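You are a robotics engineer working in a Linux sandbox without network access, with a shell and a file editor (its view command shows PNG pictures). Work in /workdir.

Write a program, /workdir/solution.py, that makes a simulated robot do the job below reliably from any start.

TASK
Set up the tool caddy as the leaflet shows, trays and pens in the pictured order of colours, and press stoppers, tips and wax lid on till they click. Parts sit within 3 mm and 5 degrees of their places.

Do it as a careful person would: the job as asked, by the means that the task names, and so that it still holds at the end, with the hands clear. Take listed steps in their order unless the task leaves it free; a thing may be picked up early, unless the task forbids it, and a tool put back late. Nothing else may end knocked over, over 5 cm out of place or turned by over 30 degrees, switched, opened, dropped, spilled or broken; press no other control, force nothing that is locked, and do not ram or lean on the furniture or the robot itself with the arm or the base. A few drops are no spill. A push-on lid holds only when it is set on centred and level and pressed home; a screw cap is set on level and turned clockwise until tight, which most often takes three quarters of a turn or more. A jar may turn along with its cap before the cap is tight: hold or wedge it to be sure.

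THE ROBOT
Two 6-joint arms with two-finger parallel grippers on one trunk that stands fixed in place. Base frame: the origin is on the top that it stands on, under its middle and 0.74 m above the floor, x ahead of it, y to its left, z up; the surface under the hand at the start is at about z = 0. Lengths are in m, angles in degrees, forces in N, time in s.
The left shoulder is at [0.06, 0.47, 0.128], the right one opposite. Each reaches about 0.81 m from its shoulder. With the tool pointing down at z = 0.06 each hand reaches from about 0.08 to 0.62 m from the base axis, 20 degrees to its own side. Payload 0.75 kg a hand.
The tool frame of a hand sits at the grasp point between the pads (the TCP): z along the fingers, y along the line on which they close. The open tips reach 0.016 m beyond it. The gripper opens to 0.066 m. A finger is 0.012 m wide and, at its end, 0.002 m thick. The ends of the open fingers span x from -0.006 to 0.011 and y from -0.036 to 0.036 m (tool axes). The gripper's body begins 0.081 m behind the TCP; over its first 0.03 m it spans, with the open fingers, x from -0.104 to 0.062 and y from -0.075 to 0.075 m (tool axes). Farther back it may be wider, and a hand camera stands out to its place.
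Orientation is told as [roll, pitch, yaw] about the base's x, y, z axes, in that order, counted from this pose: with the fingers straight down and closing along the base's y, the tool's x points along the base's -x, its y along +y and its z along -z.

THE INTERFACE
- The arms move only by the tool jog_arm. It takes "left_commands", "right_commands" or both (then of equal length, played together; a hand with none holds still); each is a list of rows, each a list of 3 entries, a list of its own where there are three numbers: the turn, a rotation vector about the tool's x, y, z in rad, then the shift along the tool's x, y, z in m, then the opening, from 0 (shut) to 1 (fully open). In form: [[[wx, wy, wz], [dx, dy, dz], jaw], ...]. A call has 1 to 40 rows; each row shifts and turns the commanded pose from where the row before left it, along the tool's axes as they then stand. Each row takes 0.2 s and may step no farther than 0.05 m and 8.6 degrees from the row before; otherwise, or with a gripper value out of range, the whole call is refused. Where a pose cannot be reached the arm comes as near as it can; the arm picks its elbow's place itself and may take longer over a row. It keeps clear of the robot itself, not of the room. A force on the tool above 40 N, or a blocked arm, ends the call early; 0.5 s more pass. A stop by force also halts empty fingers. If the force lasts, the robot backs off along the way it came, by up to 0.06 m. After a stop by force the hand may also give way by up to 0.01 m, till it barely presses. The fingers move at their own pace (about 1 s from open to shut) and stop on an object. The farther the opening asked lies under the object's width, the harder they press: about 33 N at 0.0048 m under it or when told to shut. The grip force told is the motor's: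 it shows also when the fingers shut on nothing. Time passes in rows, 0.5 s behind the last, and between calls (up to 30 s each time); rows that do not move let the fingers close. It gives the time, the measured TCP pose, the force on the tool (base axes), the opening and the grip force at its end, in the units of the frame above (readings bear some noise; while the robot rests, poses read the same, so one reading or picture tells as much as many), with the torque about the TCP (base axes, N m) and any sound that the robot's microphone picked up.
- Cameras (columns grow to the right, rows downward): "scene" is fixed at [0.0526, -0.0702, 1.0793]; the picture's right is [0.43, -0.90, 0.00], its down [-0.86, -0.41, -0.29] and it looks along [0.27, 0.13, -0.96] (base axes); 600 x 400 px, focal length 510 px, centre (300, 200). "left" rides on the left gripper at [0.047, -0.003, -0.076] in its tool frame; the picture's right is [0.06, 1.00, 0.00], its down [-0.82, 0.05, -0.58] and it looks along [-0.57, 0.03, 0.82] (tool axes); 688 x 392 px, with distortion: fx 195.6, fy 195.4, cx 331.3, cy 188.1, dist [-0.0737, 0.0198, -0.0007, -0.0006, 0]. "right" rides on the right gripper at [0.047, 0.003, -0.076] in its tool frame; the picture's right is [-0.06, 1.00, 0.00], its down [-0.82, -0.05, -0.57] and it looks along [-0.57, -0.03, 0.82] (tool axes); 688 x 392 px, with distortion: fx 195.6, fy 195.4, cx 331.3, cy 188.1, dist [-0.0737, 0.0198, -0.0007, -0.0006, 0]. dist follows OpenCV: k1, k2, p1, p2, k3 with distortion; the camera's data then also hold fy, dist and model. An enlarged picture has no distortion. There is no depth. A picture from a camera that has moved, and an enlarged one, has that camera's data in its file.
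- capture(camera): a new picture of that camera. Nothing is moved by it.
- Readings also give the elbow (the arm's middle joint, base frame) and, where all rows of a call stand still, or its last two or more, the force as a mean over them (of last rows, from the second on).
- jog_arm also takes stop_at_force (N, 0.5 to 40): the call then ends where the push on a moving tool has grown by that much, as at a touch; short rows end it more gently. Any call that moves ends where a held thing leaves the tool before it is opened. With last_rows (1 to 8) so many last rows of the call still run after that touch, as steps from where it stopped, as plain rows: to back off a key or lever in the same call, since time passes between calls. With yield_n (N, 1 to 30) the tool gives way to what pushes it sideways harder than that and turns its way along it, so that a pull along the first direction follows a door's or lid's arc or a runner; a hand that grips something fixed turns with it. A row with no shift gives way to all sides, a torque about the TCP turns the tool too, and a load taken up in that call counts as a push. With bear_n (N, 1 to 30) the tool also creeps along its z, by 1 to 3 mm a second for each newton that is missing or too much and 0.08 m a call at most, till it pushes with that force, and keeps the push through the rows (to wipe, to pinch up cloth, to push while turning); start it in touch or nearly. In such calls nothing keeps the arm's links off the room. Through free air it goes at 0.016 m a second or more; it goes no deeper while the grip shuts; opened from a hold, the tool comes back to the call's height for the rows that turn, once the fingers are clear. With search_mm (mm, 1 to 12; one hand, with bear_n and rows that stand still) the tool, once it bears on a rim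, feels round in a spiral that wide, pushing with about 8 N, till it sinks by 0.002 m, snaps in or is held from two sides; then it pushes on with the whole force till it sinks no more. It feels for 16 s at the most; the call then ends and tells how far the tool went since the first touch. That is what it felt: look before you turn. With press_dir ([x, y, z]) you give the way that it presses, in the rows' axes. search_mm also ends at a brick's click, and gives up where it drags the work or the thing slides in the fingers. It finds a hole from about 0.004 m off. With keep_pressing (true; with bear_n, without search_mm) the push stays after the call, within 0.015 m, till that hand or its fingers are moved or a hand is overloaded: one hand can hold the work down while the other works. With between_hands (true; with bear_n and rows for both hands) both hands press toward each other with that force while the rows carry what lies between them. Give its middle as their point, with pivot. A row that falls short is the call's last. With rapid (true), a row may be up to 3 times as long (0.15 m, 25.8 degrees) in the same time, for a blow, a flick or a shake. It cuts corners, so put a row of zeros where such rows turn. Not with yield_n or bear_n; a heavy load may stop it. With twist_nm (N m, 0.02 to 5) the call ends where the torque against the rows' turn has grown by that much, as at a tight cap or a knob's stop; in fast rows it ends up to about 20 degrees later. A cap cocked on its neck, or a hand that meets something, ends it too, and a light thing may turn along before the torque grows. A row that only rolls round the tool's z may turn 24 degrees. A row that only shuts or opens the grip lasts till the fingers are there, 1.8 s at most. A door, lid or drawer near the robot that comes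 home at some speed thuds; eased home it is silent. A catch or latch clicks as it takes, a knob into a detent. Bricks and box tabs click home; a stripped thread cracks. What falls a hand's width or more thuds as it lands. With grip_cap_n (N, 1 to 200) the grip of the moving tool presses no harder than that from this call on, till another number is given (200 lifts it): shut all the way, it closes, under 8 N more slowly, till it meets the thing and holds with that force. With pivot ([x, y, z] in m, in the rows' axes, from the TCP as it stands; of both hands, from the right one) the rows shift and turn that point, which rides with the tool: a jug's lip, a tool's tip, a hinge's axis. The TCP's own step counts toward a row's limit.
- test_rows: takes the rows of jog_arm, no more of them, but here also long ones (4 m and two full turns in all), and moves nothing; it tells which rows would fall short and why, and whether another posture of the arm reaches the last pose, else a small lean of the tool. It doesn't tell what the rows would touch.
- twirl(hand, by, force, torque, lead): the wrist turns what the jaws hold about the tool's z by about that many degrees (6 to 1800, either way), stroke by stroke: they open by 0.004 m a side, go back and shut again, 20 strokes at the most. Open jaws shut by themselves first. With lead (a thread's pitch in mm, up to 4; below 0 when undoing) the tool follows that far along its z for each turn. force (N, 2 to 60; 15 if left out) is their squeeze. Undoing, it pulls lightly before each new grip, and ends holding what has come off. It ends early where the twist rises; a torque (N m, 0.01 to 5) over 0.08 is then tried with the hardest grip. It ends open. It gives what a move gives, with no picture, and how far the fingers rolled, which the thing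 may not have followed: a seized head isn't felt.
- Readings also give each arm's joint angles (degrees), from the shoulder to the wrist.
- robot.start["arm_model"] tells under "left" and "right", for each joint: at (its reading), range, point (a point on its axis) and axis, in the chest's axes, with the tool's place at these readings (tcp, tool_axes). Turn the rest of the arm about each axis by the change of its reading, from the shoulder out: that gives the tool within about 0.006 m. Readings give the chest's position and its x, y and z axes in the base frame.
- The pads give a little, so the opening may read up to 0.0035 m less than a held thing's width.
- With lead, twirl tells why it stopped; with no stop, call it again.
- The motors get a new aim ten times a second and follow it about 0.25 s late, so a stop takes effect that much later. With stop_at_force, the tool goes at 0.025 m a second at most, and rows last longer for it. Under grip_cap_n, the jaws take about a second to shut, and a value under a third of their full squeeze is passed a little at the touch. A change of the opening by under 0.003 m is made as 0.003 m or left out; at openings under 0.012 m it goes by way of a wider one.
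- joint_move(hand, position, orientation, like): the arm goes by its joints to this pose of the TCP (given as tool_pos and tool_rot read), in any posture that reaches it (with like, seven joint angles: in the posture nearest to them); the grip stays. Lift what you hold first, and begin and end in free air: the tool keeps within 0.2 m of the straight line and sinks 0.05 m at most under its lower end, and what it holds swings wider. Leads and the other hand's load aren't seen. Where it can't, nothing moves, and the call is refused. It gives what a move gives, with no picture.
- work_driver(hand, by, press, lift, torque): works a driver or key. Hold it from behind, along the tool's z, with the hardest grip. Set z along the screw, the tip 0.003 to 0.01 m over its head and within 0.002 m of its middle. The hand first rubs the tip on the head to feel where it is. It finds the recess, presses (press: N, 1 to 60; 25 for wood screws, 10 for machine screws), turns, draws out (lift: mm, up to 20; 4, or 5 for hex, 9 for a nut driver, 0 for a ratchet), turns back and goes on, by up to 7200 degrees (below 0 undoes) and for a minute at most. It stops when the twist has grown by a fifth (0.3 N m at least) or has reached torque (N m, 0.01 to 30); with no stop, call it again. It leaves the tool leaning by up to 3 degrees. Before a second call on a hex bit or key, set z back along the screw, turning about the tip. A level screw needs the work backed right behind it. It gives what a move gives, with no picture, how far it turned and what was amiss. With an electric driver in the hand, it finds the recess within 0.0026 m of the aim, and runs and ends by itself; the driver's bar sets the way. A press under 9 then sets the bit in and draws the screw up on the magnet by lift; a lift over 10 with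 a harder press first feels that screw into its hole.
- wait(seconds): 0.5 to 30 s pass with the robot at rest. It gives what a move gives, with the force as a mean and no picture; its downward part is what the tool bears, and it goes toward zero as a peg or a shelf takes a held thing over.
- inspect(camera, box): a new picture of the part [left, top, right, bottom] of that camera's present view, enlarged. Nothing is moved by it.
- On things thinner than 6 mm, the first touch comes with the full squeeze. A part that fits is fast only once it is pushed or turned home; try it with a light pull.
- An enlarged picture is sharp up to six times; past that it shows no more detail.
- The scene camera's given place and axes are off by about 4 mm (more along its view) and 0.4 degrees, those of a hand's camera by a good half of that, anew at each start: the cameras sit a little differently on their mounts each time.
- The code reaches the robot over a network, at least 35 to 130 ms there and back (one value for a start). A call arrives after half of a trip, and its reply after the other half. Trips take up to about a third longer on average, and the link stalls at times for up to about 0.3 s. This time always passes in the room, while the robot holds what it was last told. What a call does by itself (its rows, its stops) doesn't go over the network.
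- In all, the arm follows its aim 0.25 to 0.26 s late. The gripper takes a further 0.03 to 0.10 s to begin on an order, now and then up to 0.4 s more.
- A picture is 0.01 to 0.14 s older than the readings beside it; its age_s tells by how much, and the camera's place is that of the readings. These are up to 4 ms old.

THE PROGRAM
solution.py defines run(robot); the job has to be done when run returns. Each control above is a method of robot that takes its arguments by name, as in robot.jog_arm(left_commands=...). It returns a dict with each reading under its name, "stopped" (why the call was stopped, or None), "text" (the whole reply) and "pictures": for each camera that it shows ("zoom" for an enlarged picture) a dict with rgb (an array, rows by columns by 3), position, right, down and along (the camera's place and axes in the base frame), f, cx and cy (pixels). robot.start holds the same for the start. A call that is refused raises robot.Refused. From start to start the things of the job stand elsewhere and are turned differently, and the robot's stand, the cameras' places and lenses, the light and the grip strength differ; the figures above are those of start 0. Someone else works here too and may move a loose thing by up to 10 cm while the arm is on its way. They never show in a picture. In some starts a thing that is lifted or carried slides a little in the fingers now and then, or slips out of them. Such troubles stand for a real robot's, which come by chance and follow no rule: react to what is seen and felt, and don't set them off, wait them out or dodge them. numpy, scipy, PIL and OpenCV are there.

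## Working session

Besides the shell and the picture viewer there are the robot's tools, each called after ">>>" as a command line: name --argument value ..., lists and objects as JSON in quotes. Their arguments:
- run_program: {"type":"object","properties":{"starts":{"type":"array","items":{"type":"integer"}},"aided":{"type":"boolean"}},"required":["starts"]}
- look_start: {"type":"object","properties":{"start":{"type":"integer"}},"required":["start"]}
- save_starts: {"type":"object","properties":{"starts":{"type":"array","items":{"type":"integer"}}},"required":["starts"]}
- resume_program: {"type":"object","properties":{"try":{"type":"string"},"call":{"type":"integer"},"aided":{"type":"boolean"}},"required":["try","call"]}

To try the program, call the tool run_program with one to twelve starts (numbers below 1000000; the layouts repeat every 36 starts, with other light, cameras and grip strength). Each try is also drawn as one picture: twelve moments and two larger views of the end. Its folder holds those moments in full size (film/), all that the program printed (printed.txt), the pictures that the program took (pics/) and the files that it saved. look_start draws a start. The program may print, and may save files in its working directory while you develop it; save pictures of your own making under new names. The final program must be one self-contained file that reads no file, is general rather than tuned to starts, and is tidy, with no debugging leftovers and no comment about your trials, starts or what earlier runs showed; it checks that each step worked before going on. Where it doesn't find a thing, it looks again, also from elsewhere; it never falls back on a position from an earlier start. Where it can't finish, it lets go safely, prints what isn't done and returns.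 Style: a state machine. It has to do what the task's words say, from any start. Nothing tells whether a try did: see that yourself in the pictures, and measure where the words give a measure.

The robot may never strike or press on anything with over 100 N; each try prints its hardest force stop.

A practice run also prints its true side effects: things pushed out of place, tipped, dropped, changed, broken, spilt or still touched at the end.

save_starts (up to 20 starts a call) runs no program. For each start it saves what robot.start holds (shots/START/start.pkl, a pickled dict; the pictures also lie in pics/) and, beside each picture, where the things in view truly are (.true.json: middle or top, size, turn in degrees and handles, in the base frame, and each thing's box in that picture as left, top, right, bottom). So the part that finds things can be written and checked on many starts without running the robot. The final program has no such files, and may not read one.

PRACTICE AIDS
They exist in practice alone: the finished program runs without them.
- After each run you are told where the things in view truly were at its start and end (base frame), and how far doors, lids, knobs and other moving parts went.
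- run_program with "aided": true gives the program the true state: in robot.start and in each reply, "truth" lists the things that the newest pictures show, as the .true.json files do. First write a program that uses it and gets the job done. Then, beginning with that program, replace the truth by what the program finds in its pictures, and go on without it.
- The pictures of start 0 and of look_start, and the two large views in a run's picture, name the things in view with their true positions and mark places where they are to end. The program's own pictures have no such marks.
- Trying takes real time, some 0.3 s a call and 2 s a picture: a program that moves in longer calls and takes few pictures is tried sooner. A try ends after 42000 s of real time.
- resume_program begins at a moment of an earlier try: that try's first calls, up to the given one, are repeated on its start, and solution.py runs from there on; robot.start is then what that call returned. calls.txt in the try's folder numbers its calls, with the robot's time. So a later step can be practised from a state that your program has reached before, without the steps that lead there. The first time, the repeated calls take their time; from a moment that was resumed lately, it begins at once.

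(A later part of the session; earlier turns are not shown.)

>>> run_program --starts '[7871,7908,7945,7982,8019,8056,8093,8130,8167,8204,8241,8278]'

```text
start 7871: the program ran to its end; ended at 1107 s after 669 calls; force stops 0; side effects: none; picture: runs/082_start7871/film.png
truly, at the start (base frame, m): tool caddy middle [0.333, 0.081, 0.017], turned -88.0 degrees; spouted tray middle [0.149, 0.237, 0.009], turned 115.0 degrees; spouted tray middle [0.489, 0.325, 0.009], turned 50.0 degrees; spouted tray middle [0.224, 0.535, 0.009], turned -50.0 degrees; spouted tray middle [0.334, 0.288, 0.009], turned -64.0 degrees; resin pen middle [0.406, -0.236, 0.019], turned -58.0 degrees; resin pen middle [0.354, -0.153, 0.019], turned -58.0 degrees; resin pen middle [0.381, -0.195, 0.019], turned -58.0 degrees; wax pot middle [0.199, 0.023, 0.011], turned -134.0 degrees; spout stopper middle [0.509, 0.413, 0.005], turned -28.0 degrees; spout stopper middle [0.466, 0.096, 0.005], turned 101.0 degrees; spout stopper middle [0.47, 0.48, 0.005], turned -123.0 degrees; spout stopper middle [0.196, 0.373, 0.005], turned 32.0 degrees; placer tip middle [0.119, 0.079, 0.007], turned 9.0 degrees; placer tip middle [0.198, -0.209, 0.007], turned 122.0 degrees; placer tip middle [0.162, -0.292, 0.007], turned -120.0 degrees
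truly, at the end (base frame, m): tool caddy middle [0.332, 0.08, 0.017], turned -88.0 degrees; spouted tray middle [0.302, 0.176, 0.021], turned -87.0 degrees; spouted tray middle [0.306, 0.111, 0.021], turned -88.0 degrees; spouted tray middle [0.307, 0.048, 0.021], turned -88.0 degrees; spouted tray middle [0.31, -0.016, 0.021], turned -88.0 degrees; resin pen middle [0.387, 0.179, 0.068], turned 179.0 degrees; resin pen middle [0.389, 0.118, 0.068], turned -165.0 degrees; resin pen middle [0.391, 0.059, 0.068], turned 87.0 degrees; wax pot middle [0.394, -0.013, 0.023], turned 61.0 degrees; spout stopper middle [0.347, -0.015, 0.029], turned 92.0 degrees; spout stopper middle [0.339, 0.178, 0.029], turned 92.0 degrees; spout stopper middle [0.344, 0.049, 0.029], turned 92.0 degrees; spout stopper middle [0.343, 0.113, 0.029], turned 92.0 degrees; placer tip middle [0.391, 0.059, 0.129], turned -88.0 degrees; placer tip middle [0.389, 0.118, 0.129], turned 92.0 degrees; placer tip middle [0.387, 0.179, 0.129], turned 92.0 degrees
The caddy is set up.

start 7908: the program ran to its end; ended at 1094 s after 669 calls; force stops 0; side effects: none; picture: runs/082_start7908/film.png
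truly, at the start (base frame, m): tool caddy middle [0.33, -0.02, 0.017], turned -90.0 degrees; spouted tray middle [0.5, 0.326, 0.009], turned -115.0 degrees; spouted tray middle [0.144, -0.015, 0.009], turned -173.0 degrees; spouted tray middle [0.142, 0.307, 0.009], turned 40.0 degrees; spouted tray middle [0.245, 0.214, 0.009], turned -11.0 degrees; resin pen middle [0.2, -0.379, 0.019], turned -120.0 degrees; resin pen middle [0.249, -0.295, 0.019], turned -120.0 degrees; resin pen middle [0.224, -0.338, 0.019], turned -120.0 degrees; wax pot middle [0.474, -0.104, 0.011], turned 117.0 degrees; spout stopper middle [0.466, 0.405, 0.005], turned -145.0 degrees; spout stopper middle [0.349, 0.331, 0.005], turned -64.0 degrees; spout stopper middle [0.31, 0.216, 0.005], turned 165.0 degrees; spout stopper middle [0.358, 0.182, 0.005], turned -33.0 degrees; placer tip middle [0.213, -0.046, 0.007], turned 62.0 degrees; placer tip middle [0.408, -0.407, 0.007], turned 77.0 degrees; placer tip middle [0.472, -0.263, 0.007], turned -111.0 degrees
truly, at the end (base frame, m): tool caddy middle [0.33, -0.02, 0.017], turned -90.0 degrees; spouted tray middle [0.304, 0.077, 0.021], turned -90.0 degrees; spouted tray middle [0.305, 0.012, 0.021], turned -90.0 degrees; spouted tray middle [0.305, -0.052, 0.021], turned -90.0 degrees; spouted tray middle [0.304, -0.116, 0.021], turned -90.0 degrees; resin pen middle [0.388, 0.077, 0.068], turned 119.0 degrees; resin pen middle [0.388, 0.016, 0.068], turned 81.0 degrees; resin pen middle [0.388, -0.044, 0.068], turned 116.0 degrees; wax pot middle [0.388, -0.115, 0.023], turned 176.0 degrees; spout stopper middle [0.341, -0.116, 0.029], turned 89.0 degrees; spout stopper middle [0.342, -0.052, 0.029], turned 90.0 degrees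; spout stopper middle [0.342, 0.012, 0.029], turned 90.0 degrees; spout stopper middle [0.341, 0.076, 0.029], turned 90.0 degrees; placer tip middle [0.388, 0.016, 0.129], turned 88.0 degrees; placer tip middle [0.388, -0.044, 0.129], turned -91.0 degrees; placer tip middle [0.388, 0.077, 0.129], turned -89.0 degrees
purple pen: there is no free way
The caddy is set up.

start 7945: the program ran to its end; ended at 1049 s after 655 calls; force stops 0; side effects: none; picture: runs/082_start7945/film.png
truly, at the start (base frame, m): tool caddy middle [0.271, -0.005, 0.017], turned -163.0 degrees; spouted tray middle [0.162, 0.279, 0.009], turned 65.0 degrees; spouted tray middle [0.389, 0.235, 0.009], turned 178.0 degrees; spouted tray middle [0.215, 0.395, 0.009], turned -12.0 degrees; spouted tray middle [0.3, 0.175, 0.009], turned -105.0 degrees; resin pen middle [0.291, -0.392, 0.019], turned -88.0 degrees; resin pen middle [0.287, -0.294, 0.019], turned -88.0 degrees; resin pen middle [0.289, -0.344, 0.019], turned -88.0 degrees; wax pot middle [0.299, -0.202, 0.011], turned -111.0 degrees; spout stopper middle [0.139, 0.145, 0.005], turned 0.0 degrees; spout stopper middle [0.465, 0.307, 0.005], turned 64.0 degrees; spout stopper middle [0.446, 0.119, 0.005], turned 175.0 degrees; spout stopper middle [0.407, 0.327, 0.005], turned 31.0 degrees; placer tip middle [0.165, -0.225, 0.007], turned -7.0 degrees; placer tip middle [0.455, -0.245, 0.007], turned -41.0 degrees; placer tip middle [0.493, -0.37, 0.007], turned -162.0 degrees
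truly, at the end (base frame, m): tool caddy middle [0.271, -0.005, 0.017], turned -163.0 degrees; spouted tray middle [0.356, 0.048, 0.021], turned -163.0 degrees; spouted tray middle [0.294, 0.029, 0.021], turned -163.0 degrees; spouted tray middle [0.233, 0.01, 0.021], turned -163.0 degrees; spouted tray middle [0.171, -0.009, 0.021], turned -163.0 degrees; resin pen middle [0.379, -0.032, 0.068], turned -158.0 degrees; resin pen middle [0.322, -0.05, 0.068], turned -155.0 degrees; resin pen middle [0.265, -0.067, 0.068], turned -152.0 degrees; wax pot middle [0.197, -0.088, 0.023], turned -179.0 degrees; spout stopper middle [0.366, 0.013, 0.029], turned -163.0 degrees; spout stopper middle [0.305, -0.006, 0.029], turned -163.0 degrees; spout stopper middle [0.244, -0.025, 0.029], turned -162.0 degrees; spout stopper middle [0.182, -0.044, 0.029], turned 17.0 degrees; placer tip middle [0.323, -0.05, 0.13], turned -164.0 degrees; placer tip middle [0.265, -0.067, 0.129], turned -163.0 degrees; placer tip middle [0.379, -0.032, 0.129], turned -133.0 degrees
stopper of the pink tray: it has moved
tip of the purple pen: a straight move is out of reach
tip of the purple pen: a straight move is out of reach
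tip of the purple pen: a straight move is out of reach
tip of the purple pen: a straight move is out of reach
Not done: tip of the purple pen

start 7982: the program ran to its end; ended at 1205 s after 749 calls; force stops 0; side effects: none; picture: runs/082_start7982/film.png
truly, at the start (base frame, m): tool caddy middle [0.33, -0.02, 0.017], turned -90.0 degrees; spouted tray middle [0.242, 0.435, 0.009], turned -62.0 degrees; spouted tray middle [0.371, 0.165, 0.009], turned -88.0 degrees; spouted tray middle [0.182, 0.284, 0.009], turned 60.0 degrees; spouted tray middle [0.37, 0.297, 0.009], turned 92.0 degrees; resin pen middle [0.306, -0.33, 0.019], turned -109.0 degrees; resin pen middle [0.339, -0.237, 0.019], turned -109.0 degrees; resin pen middle [0.322, -0.284, 0.019], turned -109.0 degrees; wax pot middle [0.179, -0.113, 0.011], turned -179.0 degrees; spout stopper middle [0.499, 0.272, 0.005], turned -128.0 degrees; spout stopper middle [0.617, 0.297, 0.005], turned -105.0 degrees; spout stopper middle [0.212, 0.175, 0.005], turned 101.0 degrees; spout stopper middle [0.448, 0.375, 0.005], turned 74.0 degrees; placer tip middle [0.446, -0.044, 0.007], turned 177.0 degrees; placer tip middle [0.227, -0.434, 0.007], turned -164.0 degrees; placer tip middle [0.49, -0.245, 0.007], turned 79.0 degrees
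truly, at the end (base frame, m): tool caddy middle [0.33, -0.02, 0.017], turned -90.0 degrees; spouted tray middle [0.305, 0.076, 0.021], turned -89.0 degrees; spouted tray middle [0.305, 0.012, 0.021], turned -90.0 degrees; spouted tray middle [0.304, -0.051, 0.021], turned -90.0 degrees; spouted tray middle [0.304, -0.115, 0.021], turned -90.0 degrees; resin pen middle [0.388, 0.076, 0.068], turned 96.0 degrees; resin pen middle [0.388, 0.016, 0.068], turned -169.0 degrees; resin pen middle [0.389, -0.044, 0.068], turned 95.0 degrees; wax pot middle [0.388, -0.116, 0.023], turned 93.0 degrees; spout stopper middle [0.341, -0.051, 0.029], turned 90.0 degrees; spout stopper middle [0.342, 0.077, 0.029], turned 91.0 degrees; spout stopper middle [0.342, 0.012, 0.029], turned 90.0 degrees; spout stopper middle [0.341, -0.115, 0.029], turned 90.0 degrees; placer tip middle [0.389, -0.044, 0.129], turned -90.0 degrees; placer tip middle [0.388, 0.016, 0.129], turned 90.0 degrees; placer tip middle [0.389, 0.076, 0.129], turned -89.0 degrees
tip of the orange pen: it has moved
tip of the teal pen: moving it doesn't bring it nearer to its place
The caddy is set up.

start 8019: the program ran to its end; ended at 952 s after 591 calls; force stops 0; side effects: none; picture: runs/082_start8019/film.png
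truly, at the start (base frame, m): tool caddy middle [0.33, -0.02, 0.017], turned -90.0 degrees; spouted tray middle [0.186, 0.079, 0.009], turned 23.0 degrees; spouted tray middle [0.43, 0.275, 0.009], turned -141.0 degrees; spouted tray middle [0.563, 0.349, 0.009], turned 100.0 degrees; spouted tray middle [0.269, 0.391, 0.009], turned -170.0 degrees; resin pen middle [0.307, -0.369, 0.019], turned -90.0 degrees; resin pen middle [0.307, -0.271, 0.019], turned -90.0 degrees; resin pen middle [0.307, -0.321, 0.019], turned -90.0 degrees; wax pot middle [0.462, -0.155, 0.011], turned 84.0 degrees; spout stopper middle [0.335, 0.171, 0.005], turned 35.0 degrees; spout stopper middle [0.199, 0.178, 0.005], turned -66.0 degrees; spout stopper middle [0.428, 0.135, 0.005], turned 74.0 degrees; spout stopper middle [0.271, 0.159, 0.005], turned -51.0 degrees; placer tip middle [0.453, 0.035, 0.007], turned 65.0 degrees; placer tip middle [0.449, -0.428, 0.007], turned -82.0 degrees; placer tip middle [0.214, -0.248, 0.007], turned -158.0 degrees
truly, at the end (base frame, m): tool caddy middle [0.33, -0.02, 0.017], turned -90.0 degrees; spouted tray middle [0.305, 0.076, 0.021], turned -90.0 degrees; spouted tray middle [0.305, 0.012, 0.021], turned -90.0 degrees; spouted tray middle [0.304, -0.052, 0.021], turned -90.0 degrees; spouted tray middle [0.305, -0.115, 0.021], turned -90.0 degrees; resin pen middle [0.388, 0.076, 0.068], turned -167.0 degrees; resin pen middle [0.388, 0.016, 0.068], turned -158.0 degrees; resin pen middle [0.388, -0.044, 0.068], turned 51.0 degrees; wax pot middle [0.389, -0.116, 0.023], turned -135.0 degrees; spout stopper middle [0.342, 0.076, 0.029], turned 90.0 degrees; spout stopper middle [0.342, -0.115, 0.029], turned 90.0 degrees; spout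 stopper middle [0.341, -0.052, 0.029], turned 90.0 degrees; spout stopper middle [0.342, 0.012, 0.029], turned 90.0 degrees; placer tip middle [0.388, 0.016, 0.129], turned -91.0 degrees; placer tip middle [0.388, 0.076, 0.129], turned -89.0 degrees; placer tip middle [0.388, -0.044, 0.129], turned -90.0 degrees
The caddy is set up.

start 8056: the program ran to its end; ended at 1019 s after 606 calls; force stops 0; side effects: none; picture: runs/082_start8056/film.png
truly, at the start (base frame, m): tool caddy middle [0.271, -0.004, 0.017], turned -90.0 degrees; spouted tray middle [0.323, 0.267, 0.009], turned 21.0 degrees; spouted tray middle [0.407, 0.093, 0.009], turned 176.0 degrees; spouted tray middle [0.365, 0.45, 0.009], turned 114.0 degrees; spouted tray middle [0.478, 0.286, 0.009], turned 34.0 degrees; resin pen middle [0.232, -0.362, 0.019], turned -84.0 degrees; resin pen middle [0.222, -0.264, 0.019], turned -84.0 degrees; resin pen middle [0.227, -0.314, 0.019], turned -84.0 degrees; wax pot middle [0.414, -0.112, 0.011], turned 116.0 degrees; spout stopper middle [0.423, -0.049, 0.005], turned -61.0 degrees; spout stopper middle [0.036, 0.135, 0.005], turned -176.0 degrees; spout stopper middle [0.116, 0.256, 0.005], turned 41.0 degrees; spout stopper middle [0.306, 0.167, 0.005], turned -42.0 degrees; placer tip middle [0.373, -0.184, 0.007], turned -23.0 degrees; placer tip middle [0.388, -0.286, 0.007], turned 69.0 degrees; placer tip middle [0.362, -0.408, 0.007], turned 157.0 degrees
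truly, at the end (base frame, m): tool caddy middle [0.271, -0.003, 0.017], turned -90.0 degrees; spouted tray middle [0.245, 0.093, 0.021], turned -90.0 degrees; spouted tray middle [0.245, 0.028, 0.021], turned -90.0 degrees; spouted tray middle [0.245, -0.036, 0.021], turned -90.0 degrees; spouted tray middle [0.245, -0.099, 0.021], turned -90.0 degrees; resin pen middle [0.328, 0.093, 0.068], turned -142.0 degrees; resin pen middle [0.329, 0.033, 0.068], turned 131.0 degrees; resin pen middle [0.329, -0.027, 0.068], turned 63.0 degrees; wax pot middle [0.328, -0.099, 0.023], turned 65.0 degrees; spout stopper middle [0.282, 0.093, 0.029], turned 90.0 degrees; spout stopper middle [0.282, 0.029, 0.029], turned 90.0 degrees; spout stopper middle [0.282, -0.036, 0.029], turned 90.0 degrees; spout stopper middle [0.282, -0.098, 0.029], turned 91.0 degrees; placer tip middle [0.329, 0.033, 0.129], turned -90.0 degrees; placer tip middle [0.329, -0.027, 0.129], turned -90.0 degrees; placer tip middle [0.328, 0.093, 0.129], turned -90.0 degrees
The caddy is set up.

start 8093: the program ran to its end; ended at 1079 s after 666 calls; force stops 0; side effects: none; picture: runs/082_start8093/film.png
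truly, at the start (base frame, m): tool caddy middle [0.311, 0.01, 0.017], turned 178.0 degrees; spouted tray middle [0.539, 0.277, 0.009], turned 60.0 degrees; spouted tray middle [0.411, 0.163, 0.009], turned -73.0 degrees; spouted tray middle [0.296, 0.377, 0.009], turned 11.0 degrees; spouted tray middle [0.245, 0.208, 0.009], turned -176.0 degrees; resin pen middle [0.27, -0.316, 0.019], turned -94.0 degrees; resin pen middle [0.276, -0.218, 0.019], turned -94.0 degrees; resin pen middle [0.273, -0.268, 0.019], turned -94.0 degrees; wax pot middle [0.194, -0.156, 0.011], turned -26.0 degrees; spout stopper middle [0.181, 0.197, 0.005], turned 58.0 degrees; spout stopper middle [0.39, 0.36, 0.005], turned 52.0 degrees; spout stopper middle [0.211, 0.379, 0.005], turned 154.0 degrees; spout stopper middle [0.301, 0.167, 0.005], turned -168.0 degrees; placer tip middle [0.49, -0.071, 0.007], turned -55.0 degrees; placer tip middle [0.485, -0.21, 0.007], turned -84.0 degrees; placer tip middle [0.201, -0.38, 0.007], turned -156.0 degrees
truly, at the end (base frame, m): tool caddy middle [0.311, 0.013, 0.017], turned 178.0 degrees; spouted tray middle [0.407, 0.035, 0.021], turned 178.0 degrees; spouted tray middle [0.344, 0.037, 0.021], turned 178.0 degrees; spouted tray middle [0.28, 0.039, 0.021], turned 178.0 degrees; spouted tray middle [0.215, 0.042, 0.021], turned 178.0 degrees; resin pen middle [0.404, -0.049, 0.068], turned 51.0 degrees; resin pen middle [0.345, -0.047, 0.068], turned 64.0 degrees; resin pen middle [0.285, -0.045, 0.068], turned 35.0 degrees; wax pot middle [0.213, -0.042, 0.023], turned 152.0 degrees; spout stopper middle [0.279, 0.002, 0.029], turned -2.0 degrees; spout stopper middle [0.342, 0.0, 0.029], turned -2.0 degrees; spout stopper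 middle [0.214, 0.005, 0.029], turned -2.0 degrees; spout stopper middle [0.406, -0.002, 0.029], turned -2.0 degrees; placer tip middle [0.345, -0.047, 0.129], turned 178.0 degrees; placer tip middle [0.404, -0.049, 0.129], turned 178.0 degrees; placer tip middle [0.285, -0.045, 0.129], turned 177.0 degrees
The caddy is set up.

start 8130: the program ran to its end; ended at 1172 s after 658 calls; force stops 0; side effects: none; picture: runs/082_start8130/film.png
truly, at the start (base frame, m): tool caddy middle [0.374, -0.029, 0.017], turned 96.0 degrees; spouted tray middle [0.558, 0.321, 0.009], turned 24.0 degrees; spouted tray middle [0.291, 0.22, 0.009], turned 72.0 degrees; spouted tray middle [0.232, 0.329, 0.009], turned -86.0 degrees; spouted tray middle [0.155, 0.093, 0.009], turned 27.0 degrees; resin pen middle [0.277, -0.389, 0.019], turned -99.0 degrees; resin pen middle [0.293, -0.293, 0.019], turned -99.0 degrees; resin pen middle [0.285, -0.342, 0.019], turned -99.0 degrees; wax pot middle [0.192, -0.104, 0.011], turned -60.0 degrees; spout stopper middle [0.23, 0.061, 0.005], turned 134.0 degrees; spout stopper middle [0.401, 0.388, 0.005], turned -102.0 degrees; spout stopper middle [0.207, 0.216, 0.005], turned -43.0 degrees; spout stopper middle [0.277, 0.397, 0.005], turned -105.0 degrees; placer tip middle [0.236, 0.006, 0.007], turned -46.0 degrees; placer tip middle [0.119, -0.257, 0.007], turned 177.0 degrees; placer tip middle [0.574, -0.289, 0.007], turned -93.0 degrees
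truly, at the end (base frame, m): tool caddy middle [0.374, -0.029, 0.017], turned 95.0 degrees; spouted tray middle [0.409, -0.121, 0.021], turned 95.0 degrees; spouted tray middle [0.403, -0.058, 0.021], turned 95.0 degrees; spouted tray middle [0.397, 0.005, 0.021], turned 95.0 degrees; spouted tray middle [0.391, 0.068, 0.021], turned 96.0 degrees; resin pen middle [0.325, -0.13, 0.068], turned 16.0 degrees; resin pen middle [0.319, -0.071, 0.068], turned 27.0 degrees; resin pen middle [0.313, -0.011, 0.068], turned 56.0 degrees; wax pot middle [0.307, 0.061, 0.023], turned 168.0 degrees; spout stopper middle [0.372, -0.125, 0.029], turned 95.0 degrees; spout stopper middle [0.36, 0.002, 0.029], turned 95.0 degrees; spout stopper middle [0.366, -0.062, 0.029], turned 96.0 degrees; spout stopper middle [0.354, 0.065, 0.029], turned 95.0 degrees; placer tip middle [0.313, -0.011, 0.129], turned -84.0 degrees; placer tip middle [0.319, -0.07, 0.129], turned -85.0 degrees; placer tip middle [0.325, -0.13, 0.129], turned -85.0 degrees
The caddy is set up.

start 8167: the program ran to its end; ended at 997 s after 603 calls; force stops 0; side effects: none; picture: runs/082_start8167/film.png
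truly, at the start (base frame, m): tool caddy middle [0.4, 0.008, 0.017], turned -88.0 degrees; spouted tray middle [0.231, 0.07, 0.009], turned -106.0 degrees; spouted tray middle [0.416, 0.305, 0.009], turned 143.0 degrees; spouted tray middle [0.549, 0.316, 0.009], turned -87.0 degrees; spouted tray middle [0.301, 0.442, 0.009], turned 126.0 degrees; resin pen middle [0.316, -0.393, 0.019], turned -109.0 degrees; resin pen middle [0.348, -0.3, 0.019], turned -109.0 degrees; resin pen middle [0.331, -0.347, 0.019], turned -109.0 degrees; wax pot middle [0.204, -0.004, 0.011], turned -62.0 degrees; spout stopper middle [0.245, 0.209, 0.005], turned -169.0 degrees; spout stopper middle [0.417, 0.413, 0.005], turned -14.0 degrees; spout stopper middle [0.477, 0.199, 0.005], turned 119.0 degrees; spout stopper middle [0.151, 0.16, 0.005], turned 21.0 degrees; placer tip middle [0.391, -0.193, 0.007], turned 33.0 degrees; placer tip middle [0.212, -0.376, 0.007], turned 115.0 degrees; placer tip middle [0.462, -0.357, 0.007], turned 35.0 degrees
truly, at the end (base frame, m): tool caddy middle [0.4, 0.008, 0.017], turned -88.0 degrees; spouted tray middle [0.371, 0.103, 0.021], turned -88.0 degrees; spouted tray middle [0.372, 0.039, 0.021], turned -88.0 degrees; spouted tray middle [0.375, -0.024, 0.021], turned -88.0 degrees; spouted tray middle [0.377, -0.088, 0.021], turned -88.0 degrees; resin pen middle [0.455, 0.106, 0.068], turned 130.0 degrees; resin pen middle [0.457, 0.046, 0.068], turned 101.0 degrees; resin pen middle [0.459, -0.014, 0.068], turned -173.0 degrees; wax pot middle [0.461, -0.086, 0.023], turned 34.0 degrees; spout stopper middle [0.412, -0.023, 0.029], turned 92.0 degrees; spout stopper middle [0.414, -0.087, 0.029], turned 93.0 degrees; spout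 stopper middle [0.408, 0.104, 0.029], turned 92.0 degrees; spout stopper middle [0.409, 0.041, 0.029], turned 92.0 degrees; placer tip middle [0.457, 0.046, 0.129], turned -88.0 degrees; placer tip middle [0.459, -0.014, 0.129], turned -89.0 degrees; placer tip middle [0.455, 0.106, 0.129], turned -89.0 degrees
The caddy is set up.

start 8204: the program ran to its end; ended at 940 s after 546 calls; force stops 0; side effects: none; picture: runs/082_start8204/film.png
truly, at the start (base frame, m): tool caddy middle [0.33, 0.03, 0.017], turned -90.0 degrees; spouted tray middle [0.598, 0.337, 0.009], turned 11.0 degrees; spouted tray middle [0.461, 0.041, 0.009], turned 177.0 degrees; spouted tray middle [0.461, 0.347, 0.009], turned 18.0 degrees; spouted tray middle [0.334, 0.28, 0.009], turned -107.0 degrees; resin pen middle [0.298, -0.33, 0.019], turned -85.0 degrees; resin pen middle [0.29, -0.232, 0.019], turned -85.0 degrees; resin pen middle [0.294, -0.282, 0.019], turned -85.0 degrees; wax pot middle [0.381, -0.172, 0.011], turned -25.0 degrees; spout stopper middle [0.127, 0.068, 0.005], turned 98.0 degrees; spout stopper middle [0.248, 0.301, 0.005], turned -152.0 degrees; spout stopper middle [0.436, 0.204, 0.005], turned 30.0 degrees; spout stopper middle [0.181, 0.367, 0.005], turned 156.0 degrees; placer tip middle [0.163, -0.073, 0.007], turned -52.0 degrees; placer tip middle [0.573, -0.246, 0.007], turned -135.0 degrees; placer tip middle [0.426, -0.338, 0.007], turned -104.0 degrees
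truly, at the end (base frame, m): tool caddy middle [0.33, 0.03, 0.017], turned -90.0 degrees; spouted tray middle [0.304, 0.125, 0.021], turned -90.0 degrees; spouted tray middle [0.304, 0.062, 0.021], turned -90.0 degrees; spouted tray middle [0.305, -0.002, 0.021], turned -90.0 degrees; spouted tray middle [0.304, -0.065, 0.021], turned -90.0 degrees; resin pen middle [0.387, 0.126, 0.068], turned 118.0 degrees; resin pen middle [0.388, 0.066, 0.068], turned 110.0 degrees; resin pen middle [0.388, 0.006, 0.068], turned 76.0 degrees; wax pot middle [0.388, -0.065, 0.023], turned -32.0 degrees; spout stopper middle [0.341, 0.062, 0.029], turned 90.0 degrees; spout stopper middle [0.341, 0.125, 0.029], turned 90.0 degrees; spout stopper middle [0.342, -0.002, 0.029], turned 90.0 degrees; spout stopper middle [0.341, -0.065, 0.029], turned 90.0 degrees; placer tip middle [0.388, 0.006, 0.129], turned -90.0 degrees; placer tip middle [0.387, 0.127, 0.129], turned -90.0 degrees; placer tip middle [0.389, 0.066, 0.129], turned -90.0 degrees
The caddy is set up.

start 8241: the program ran to its end; ended at 1282 s after 771 calls; force stops 0; side effects: none; picture: runs/082_start8241/film.png
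truly, at the start (base frame, m): tool caddy middle [0.33, -0.02, 0.017], turned -90.0 degrees; spouted tray middle [0.525, 0.274, 0.009], turned -17.0 degrees; spouted tray middle [0.399, 0.174, 0.009], turned -111.0 degrees; spouted tray middle [0.146, 0.206, 0.009], turned -32.0 degrees; spouted tray middle [0.249, 0.414, 0.009], turned -42.0 degrees; resin pen middle [0.216, -0.369, 0.019], turned -56.0 degrees; resin pen middle [0.16, -0.288, 0.019], turned -56.0 degrees; resin pen middle [0.188, -0.329, 0.019], turned -56.0 degrees; wax pot middle [0.162, 0.032, 0.011], turned -168.0 degrees; spout stopper middle [0.21, -0.003, 0.005], turned 7.0 degrees; spout stopper middle [0.448, -0.026, 0.005], turned -125.0 degrees; spout stopper middle [0.402, 0.375, 0.005], turned -115.0 degrees; spout stopper middle [0.338, 0.425, 0.005], turned 49.0 degrees; placer tip middle [0.404, -0.221, 0.007], turned 161.0 degrees; placer tip middle [0.3, -0.332, 0.007], turned 19.0 degrees; placer tip middle [0.422, -0.423, 0.007], turned 1.0 degrees
truly, at the end (base frame, m): tool caddy middle [0.33, -0.02, 0.017], turned -90.0 degrees; spouted tray middle [0.305, 0.077, 0.021], turned -90.0 degrees; spouted tray middle [0.304, 0.012, 0.021], turned -90.0 degrees; spouted tray middle [0.304, -0.051, 0.021], turned -90.0 degrees; spouted tray middle [0.304, -0.115, 0.021], turned -90.0 degrees; resin pen middle [0.388, 0.076, 0.068], turned 117.0 degrees; resin pen middle [0.388, 0.016, 0.068], turned 103.0 degrees; resin pen middle [0.388, -0.044, 0.068], turned 171.0 degrees; wax pot middle [0.387, -0.116, 0.023], turned 104.0 degrees; spout stopper middle [0.341, -0.051, 0.029], turned 90.0 degrees; spout stopper middle [0.342, 0.076, 0.029], turned 89.0 degrees; spout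 stopper middle [0.341, -0.115, 0.029], turned 90.0 degrees; spout stopper middle [0.341, 0.012, 0.029], turned 90.0 degrees; placer tip middle [0.388, 0.076, 0.129], turned -91.0 degrees; placer tip middle [0.387, 0.016, 0.129], turned 91.0 degrees; placer tip middle [0.388, -0.044, 0.129], turned -91.0 degrees
The caddy is set up.

start 8278: the program ran to its end; ended at 1078 s after 649 calls; force stops 0; side effects: none; picture: runs/082_start8278/film.png
truly, at the start (base frame, m): tool caddy middle [0.329, -0.013, 0.017], turned -95.0 degrees; spouted tray middle [0.126, 0.054, 0.009], turned -175.0 degrees; spouted tray middle [0.406, 0.17, 0.009], turned -94.0 degrees; spouted tray middle [0.51, 0.303, 0.009], turned -33.0 degrees; spouted tray middle [0.15, 0.204, 0.009], turned 166.0 degrees; resin pen middle [0.341, -0.385, 0.019], turned -83.0 degrees; resin pen middle [0.33, -0.288, 0.019], turned -83.0 degrees; resin pen middle [0.336, -0.337, 0.019], turned -83.0 degrees; wax pot middle [0.147, -0.179, 0.011], turned 123.0 degrees; spout stopper middle [0.358, 0.402, 0.005], turned 174.0 degrees; spout stopper middle [0.262, 0.198, 0.005], turned 65.0 degrees; spout stopper middle [0.281, 0.355, 0.005], turned -121.0 degrees; spout stopper middle [0.385, 0.242, 0.005], turned -161.0 degrees; placer tip middle [0.207, -0.098, 0.007], turned -20.0 degrees; placer tip middle [0.377, -0.44, 0.007], turned 92.0 degrees; placer tip middle [0.449, -0.327, 0.007], turned -7.0 degrees
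truly, at the end (base frame, m): tool caddy middle [0.329, -0.013, 0.017], turned -95.0 degrees; spouted tray middle [0.311, 0.084, 0.021], turned -95.0 degrees; spouted tray middle [0.307, 0.021, 0.021], turned -95.0 degrees; spouted tray middle [0.301, -0.043, 0.021], turned -95.0 degrees; spouted tray middle [0.296, -0.106, 0.021], turned -95.0 degrees; resin pen middle [0.394, 0.078, 0.068], turned 158.0 degrees; resin pen middle [0.39, 0.018, 0.068], turned -156.0 degrees; resin pen middle [0.385, -0.042, 0.068], turned 47.0 degrees; wax pot middle [0.379, -0.114, 0.023], turned 155.0 degrees; spout stopper middle [0.338, -0.046, 0.029], turned 85.0 degrees; spout stopper middle [0.344, 0.018, 0.029], turned 85.0 degrees; spout stopper middle [0.333, -0.11, 0.029], turned -95.0 degrees; spout stopper middle [0.348, 0.081, 0.029], turned 85.0 degrees; placer tip middle [0.385, -0.041, 0.129], turned -95.0 degrees; placer tip middle [0.39, 0.018, 0.129], turned -96.0 degrees; placer tip middle [0.395, 0.078, 0.129], turned -95.0 degrees
The caddy is set up.
```

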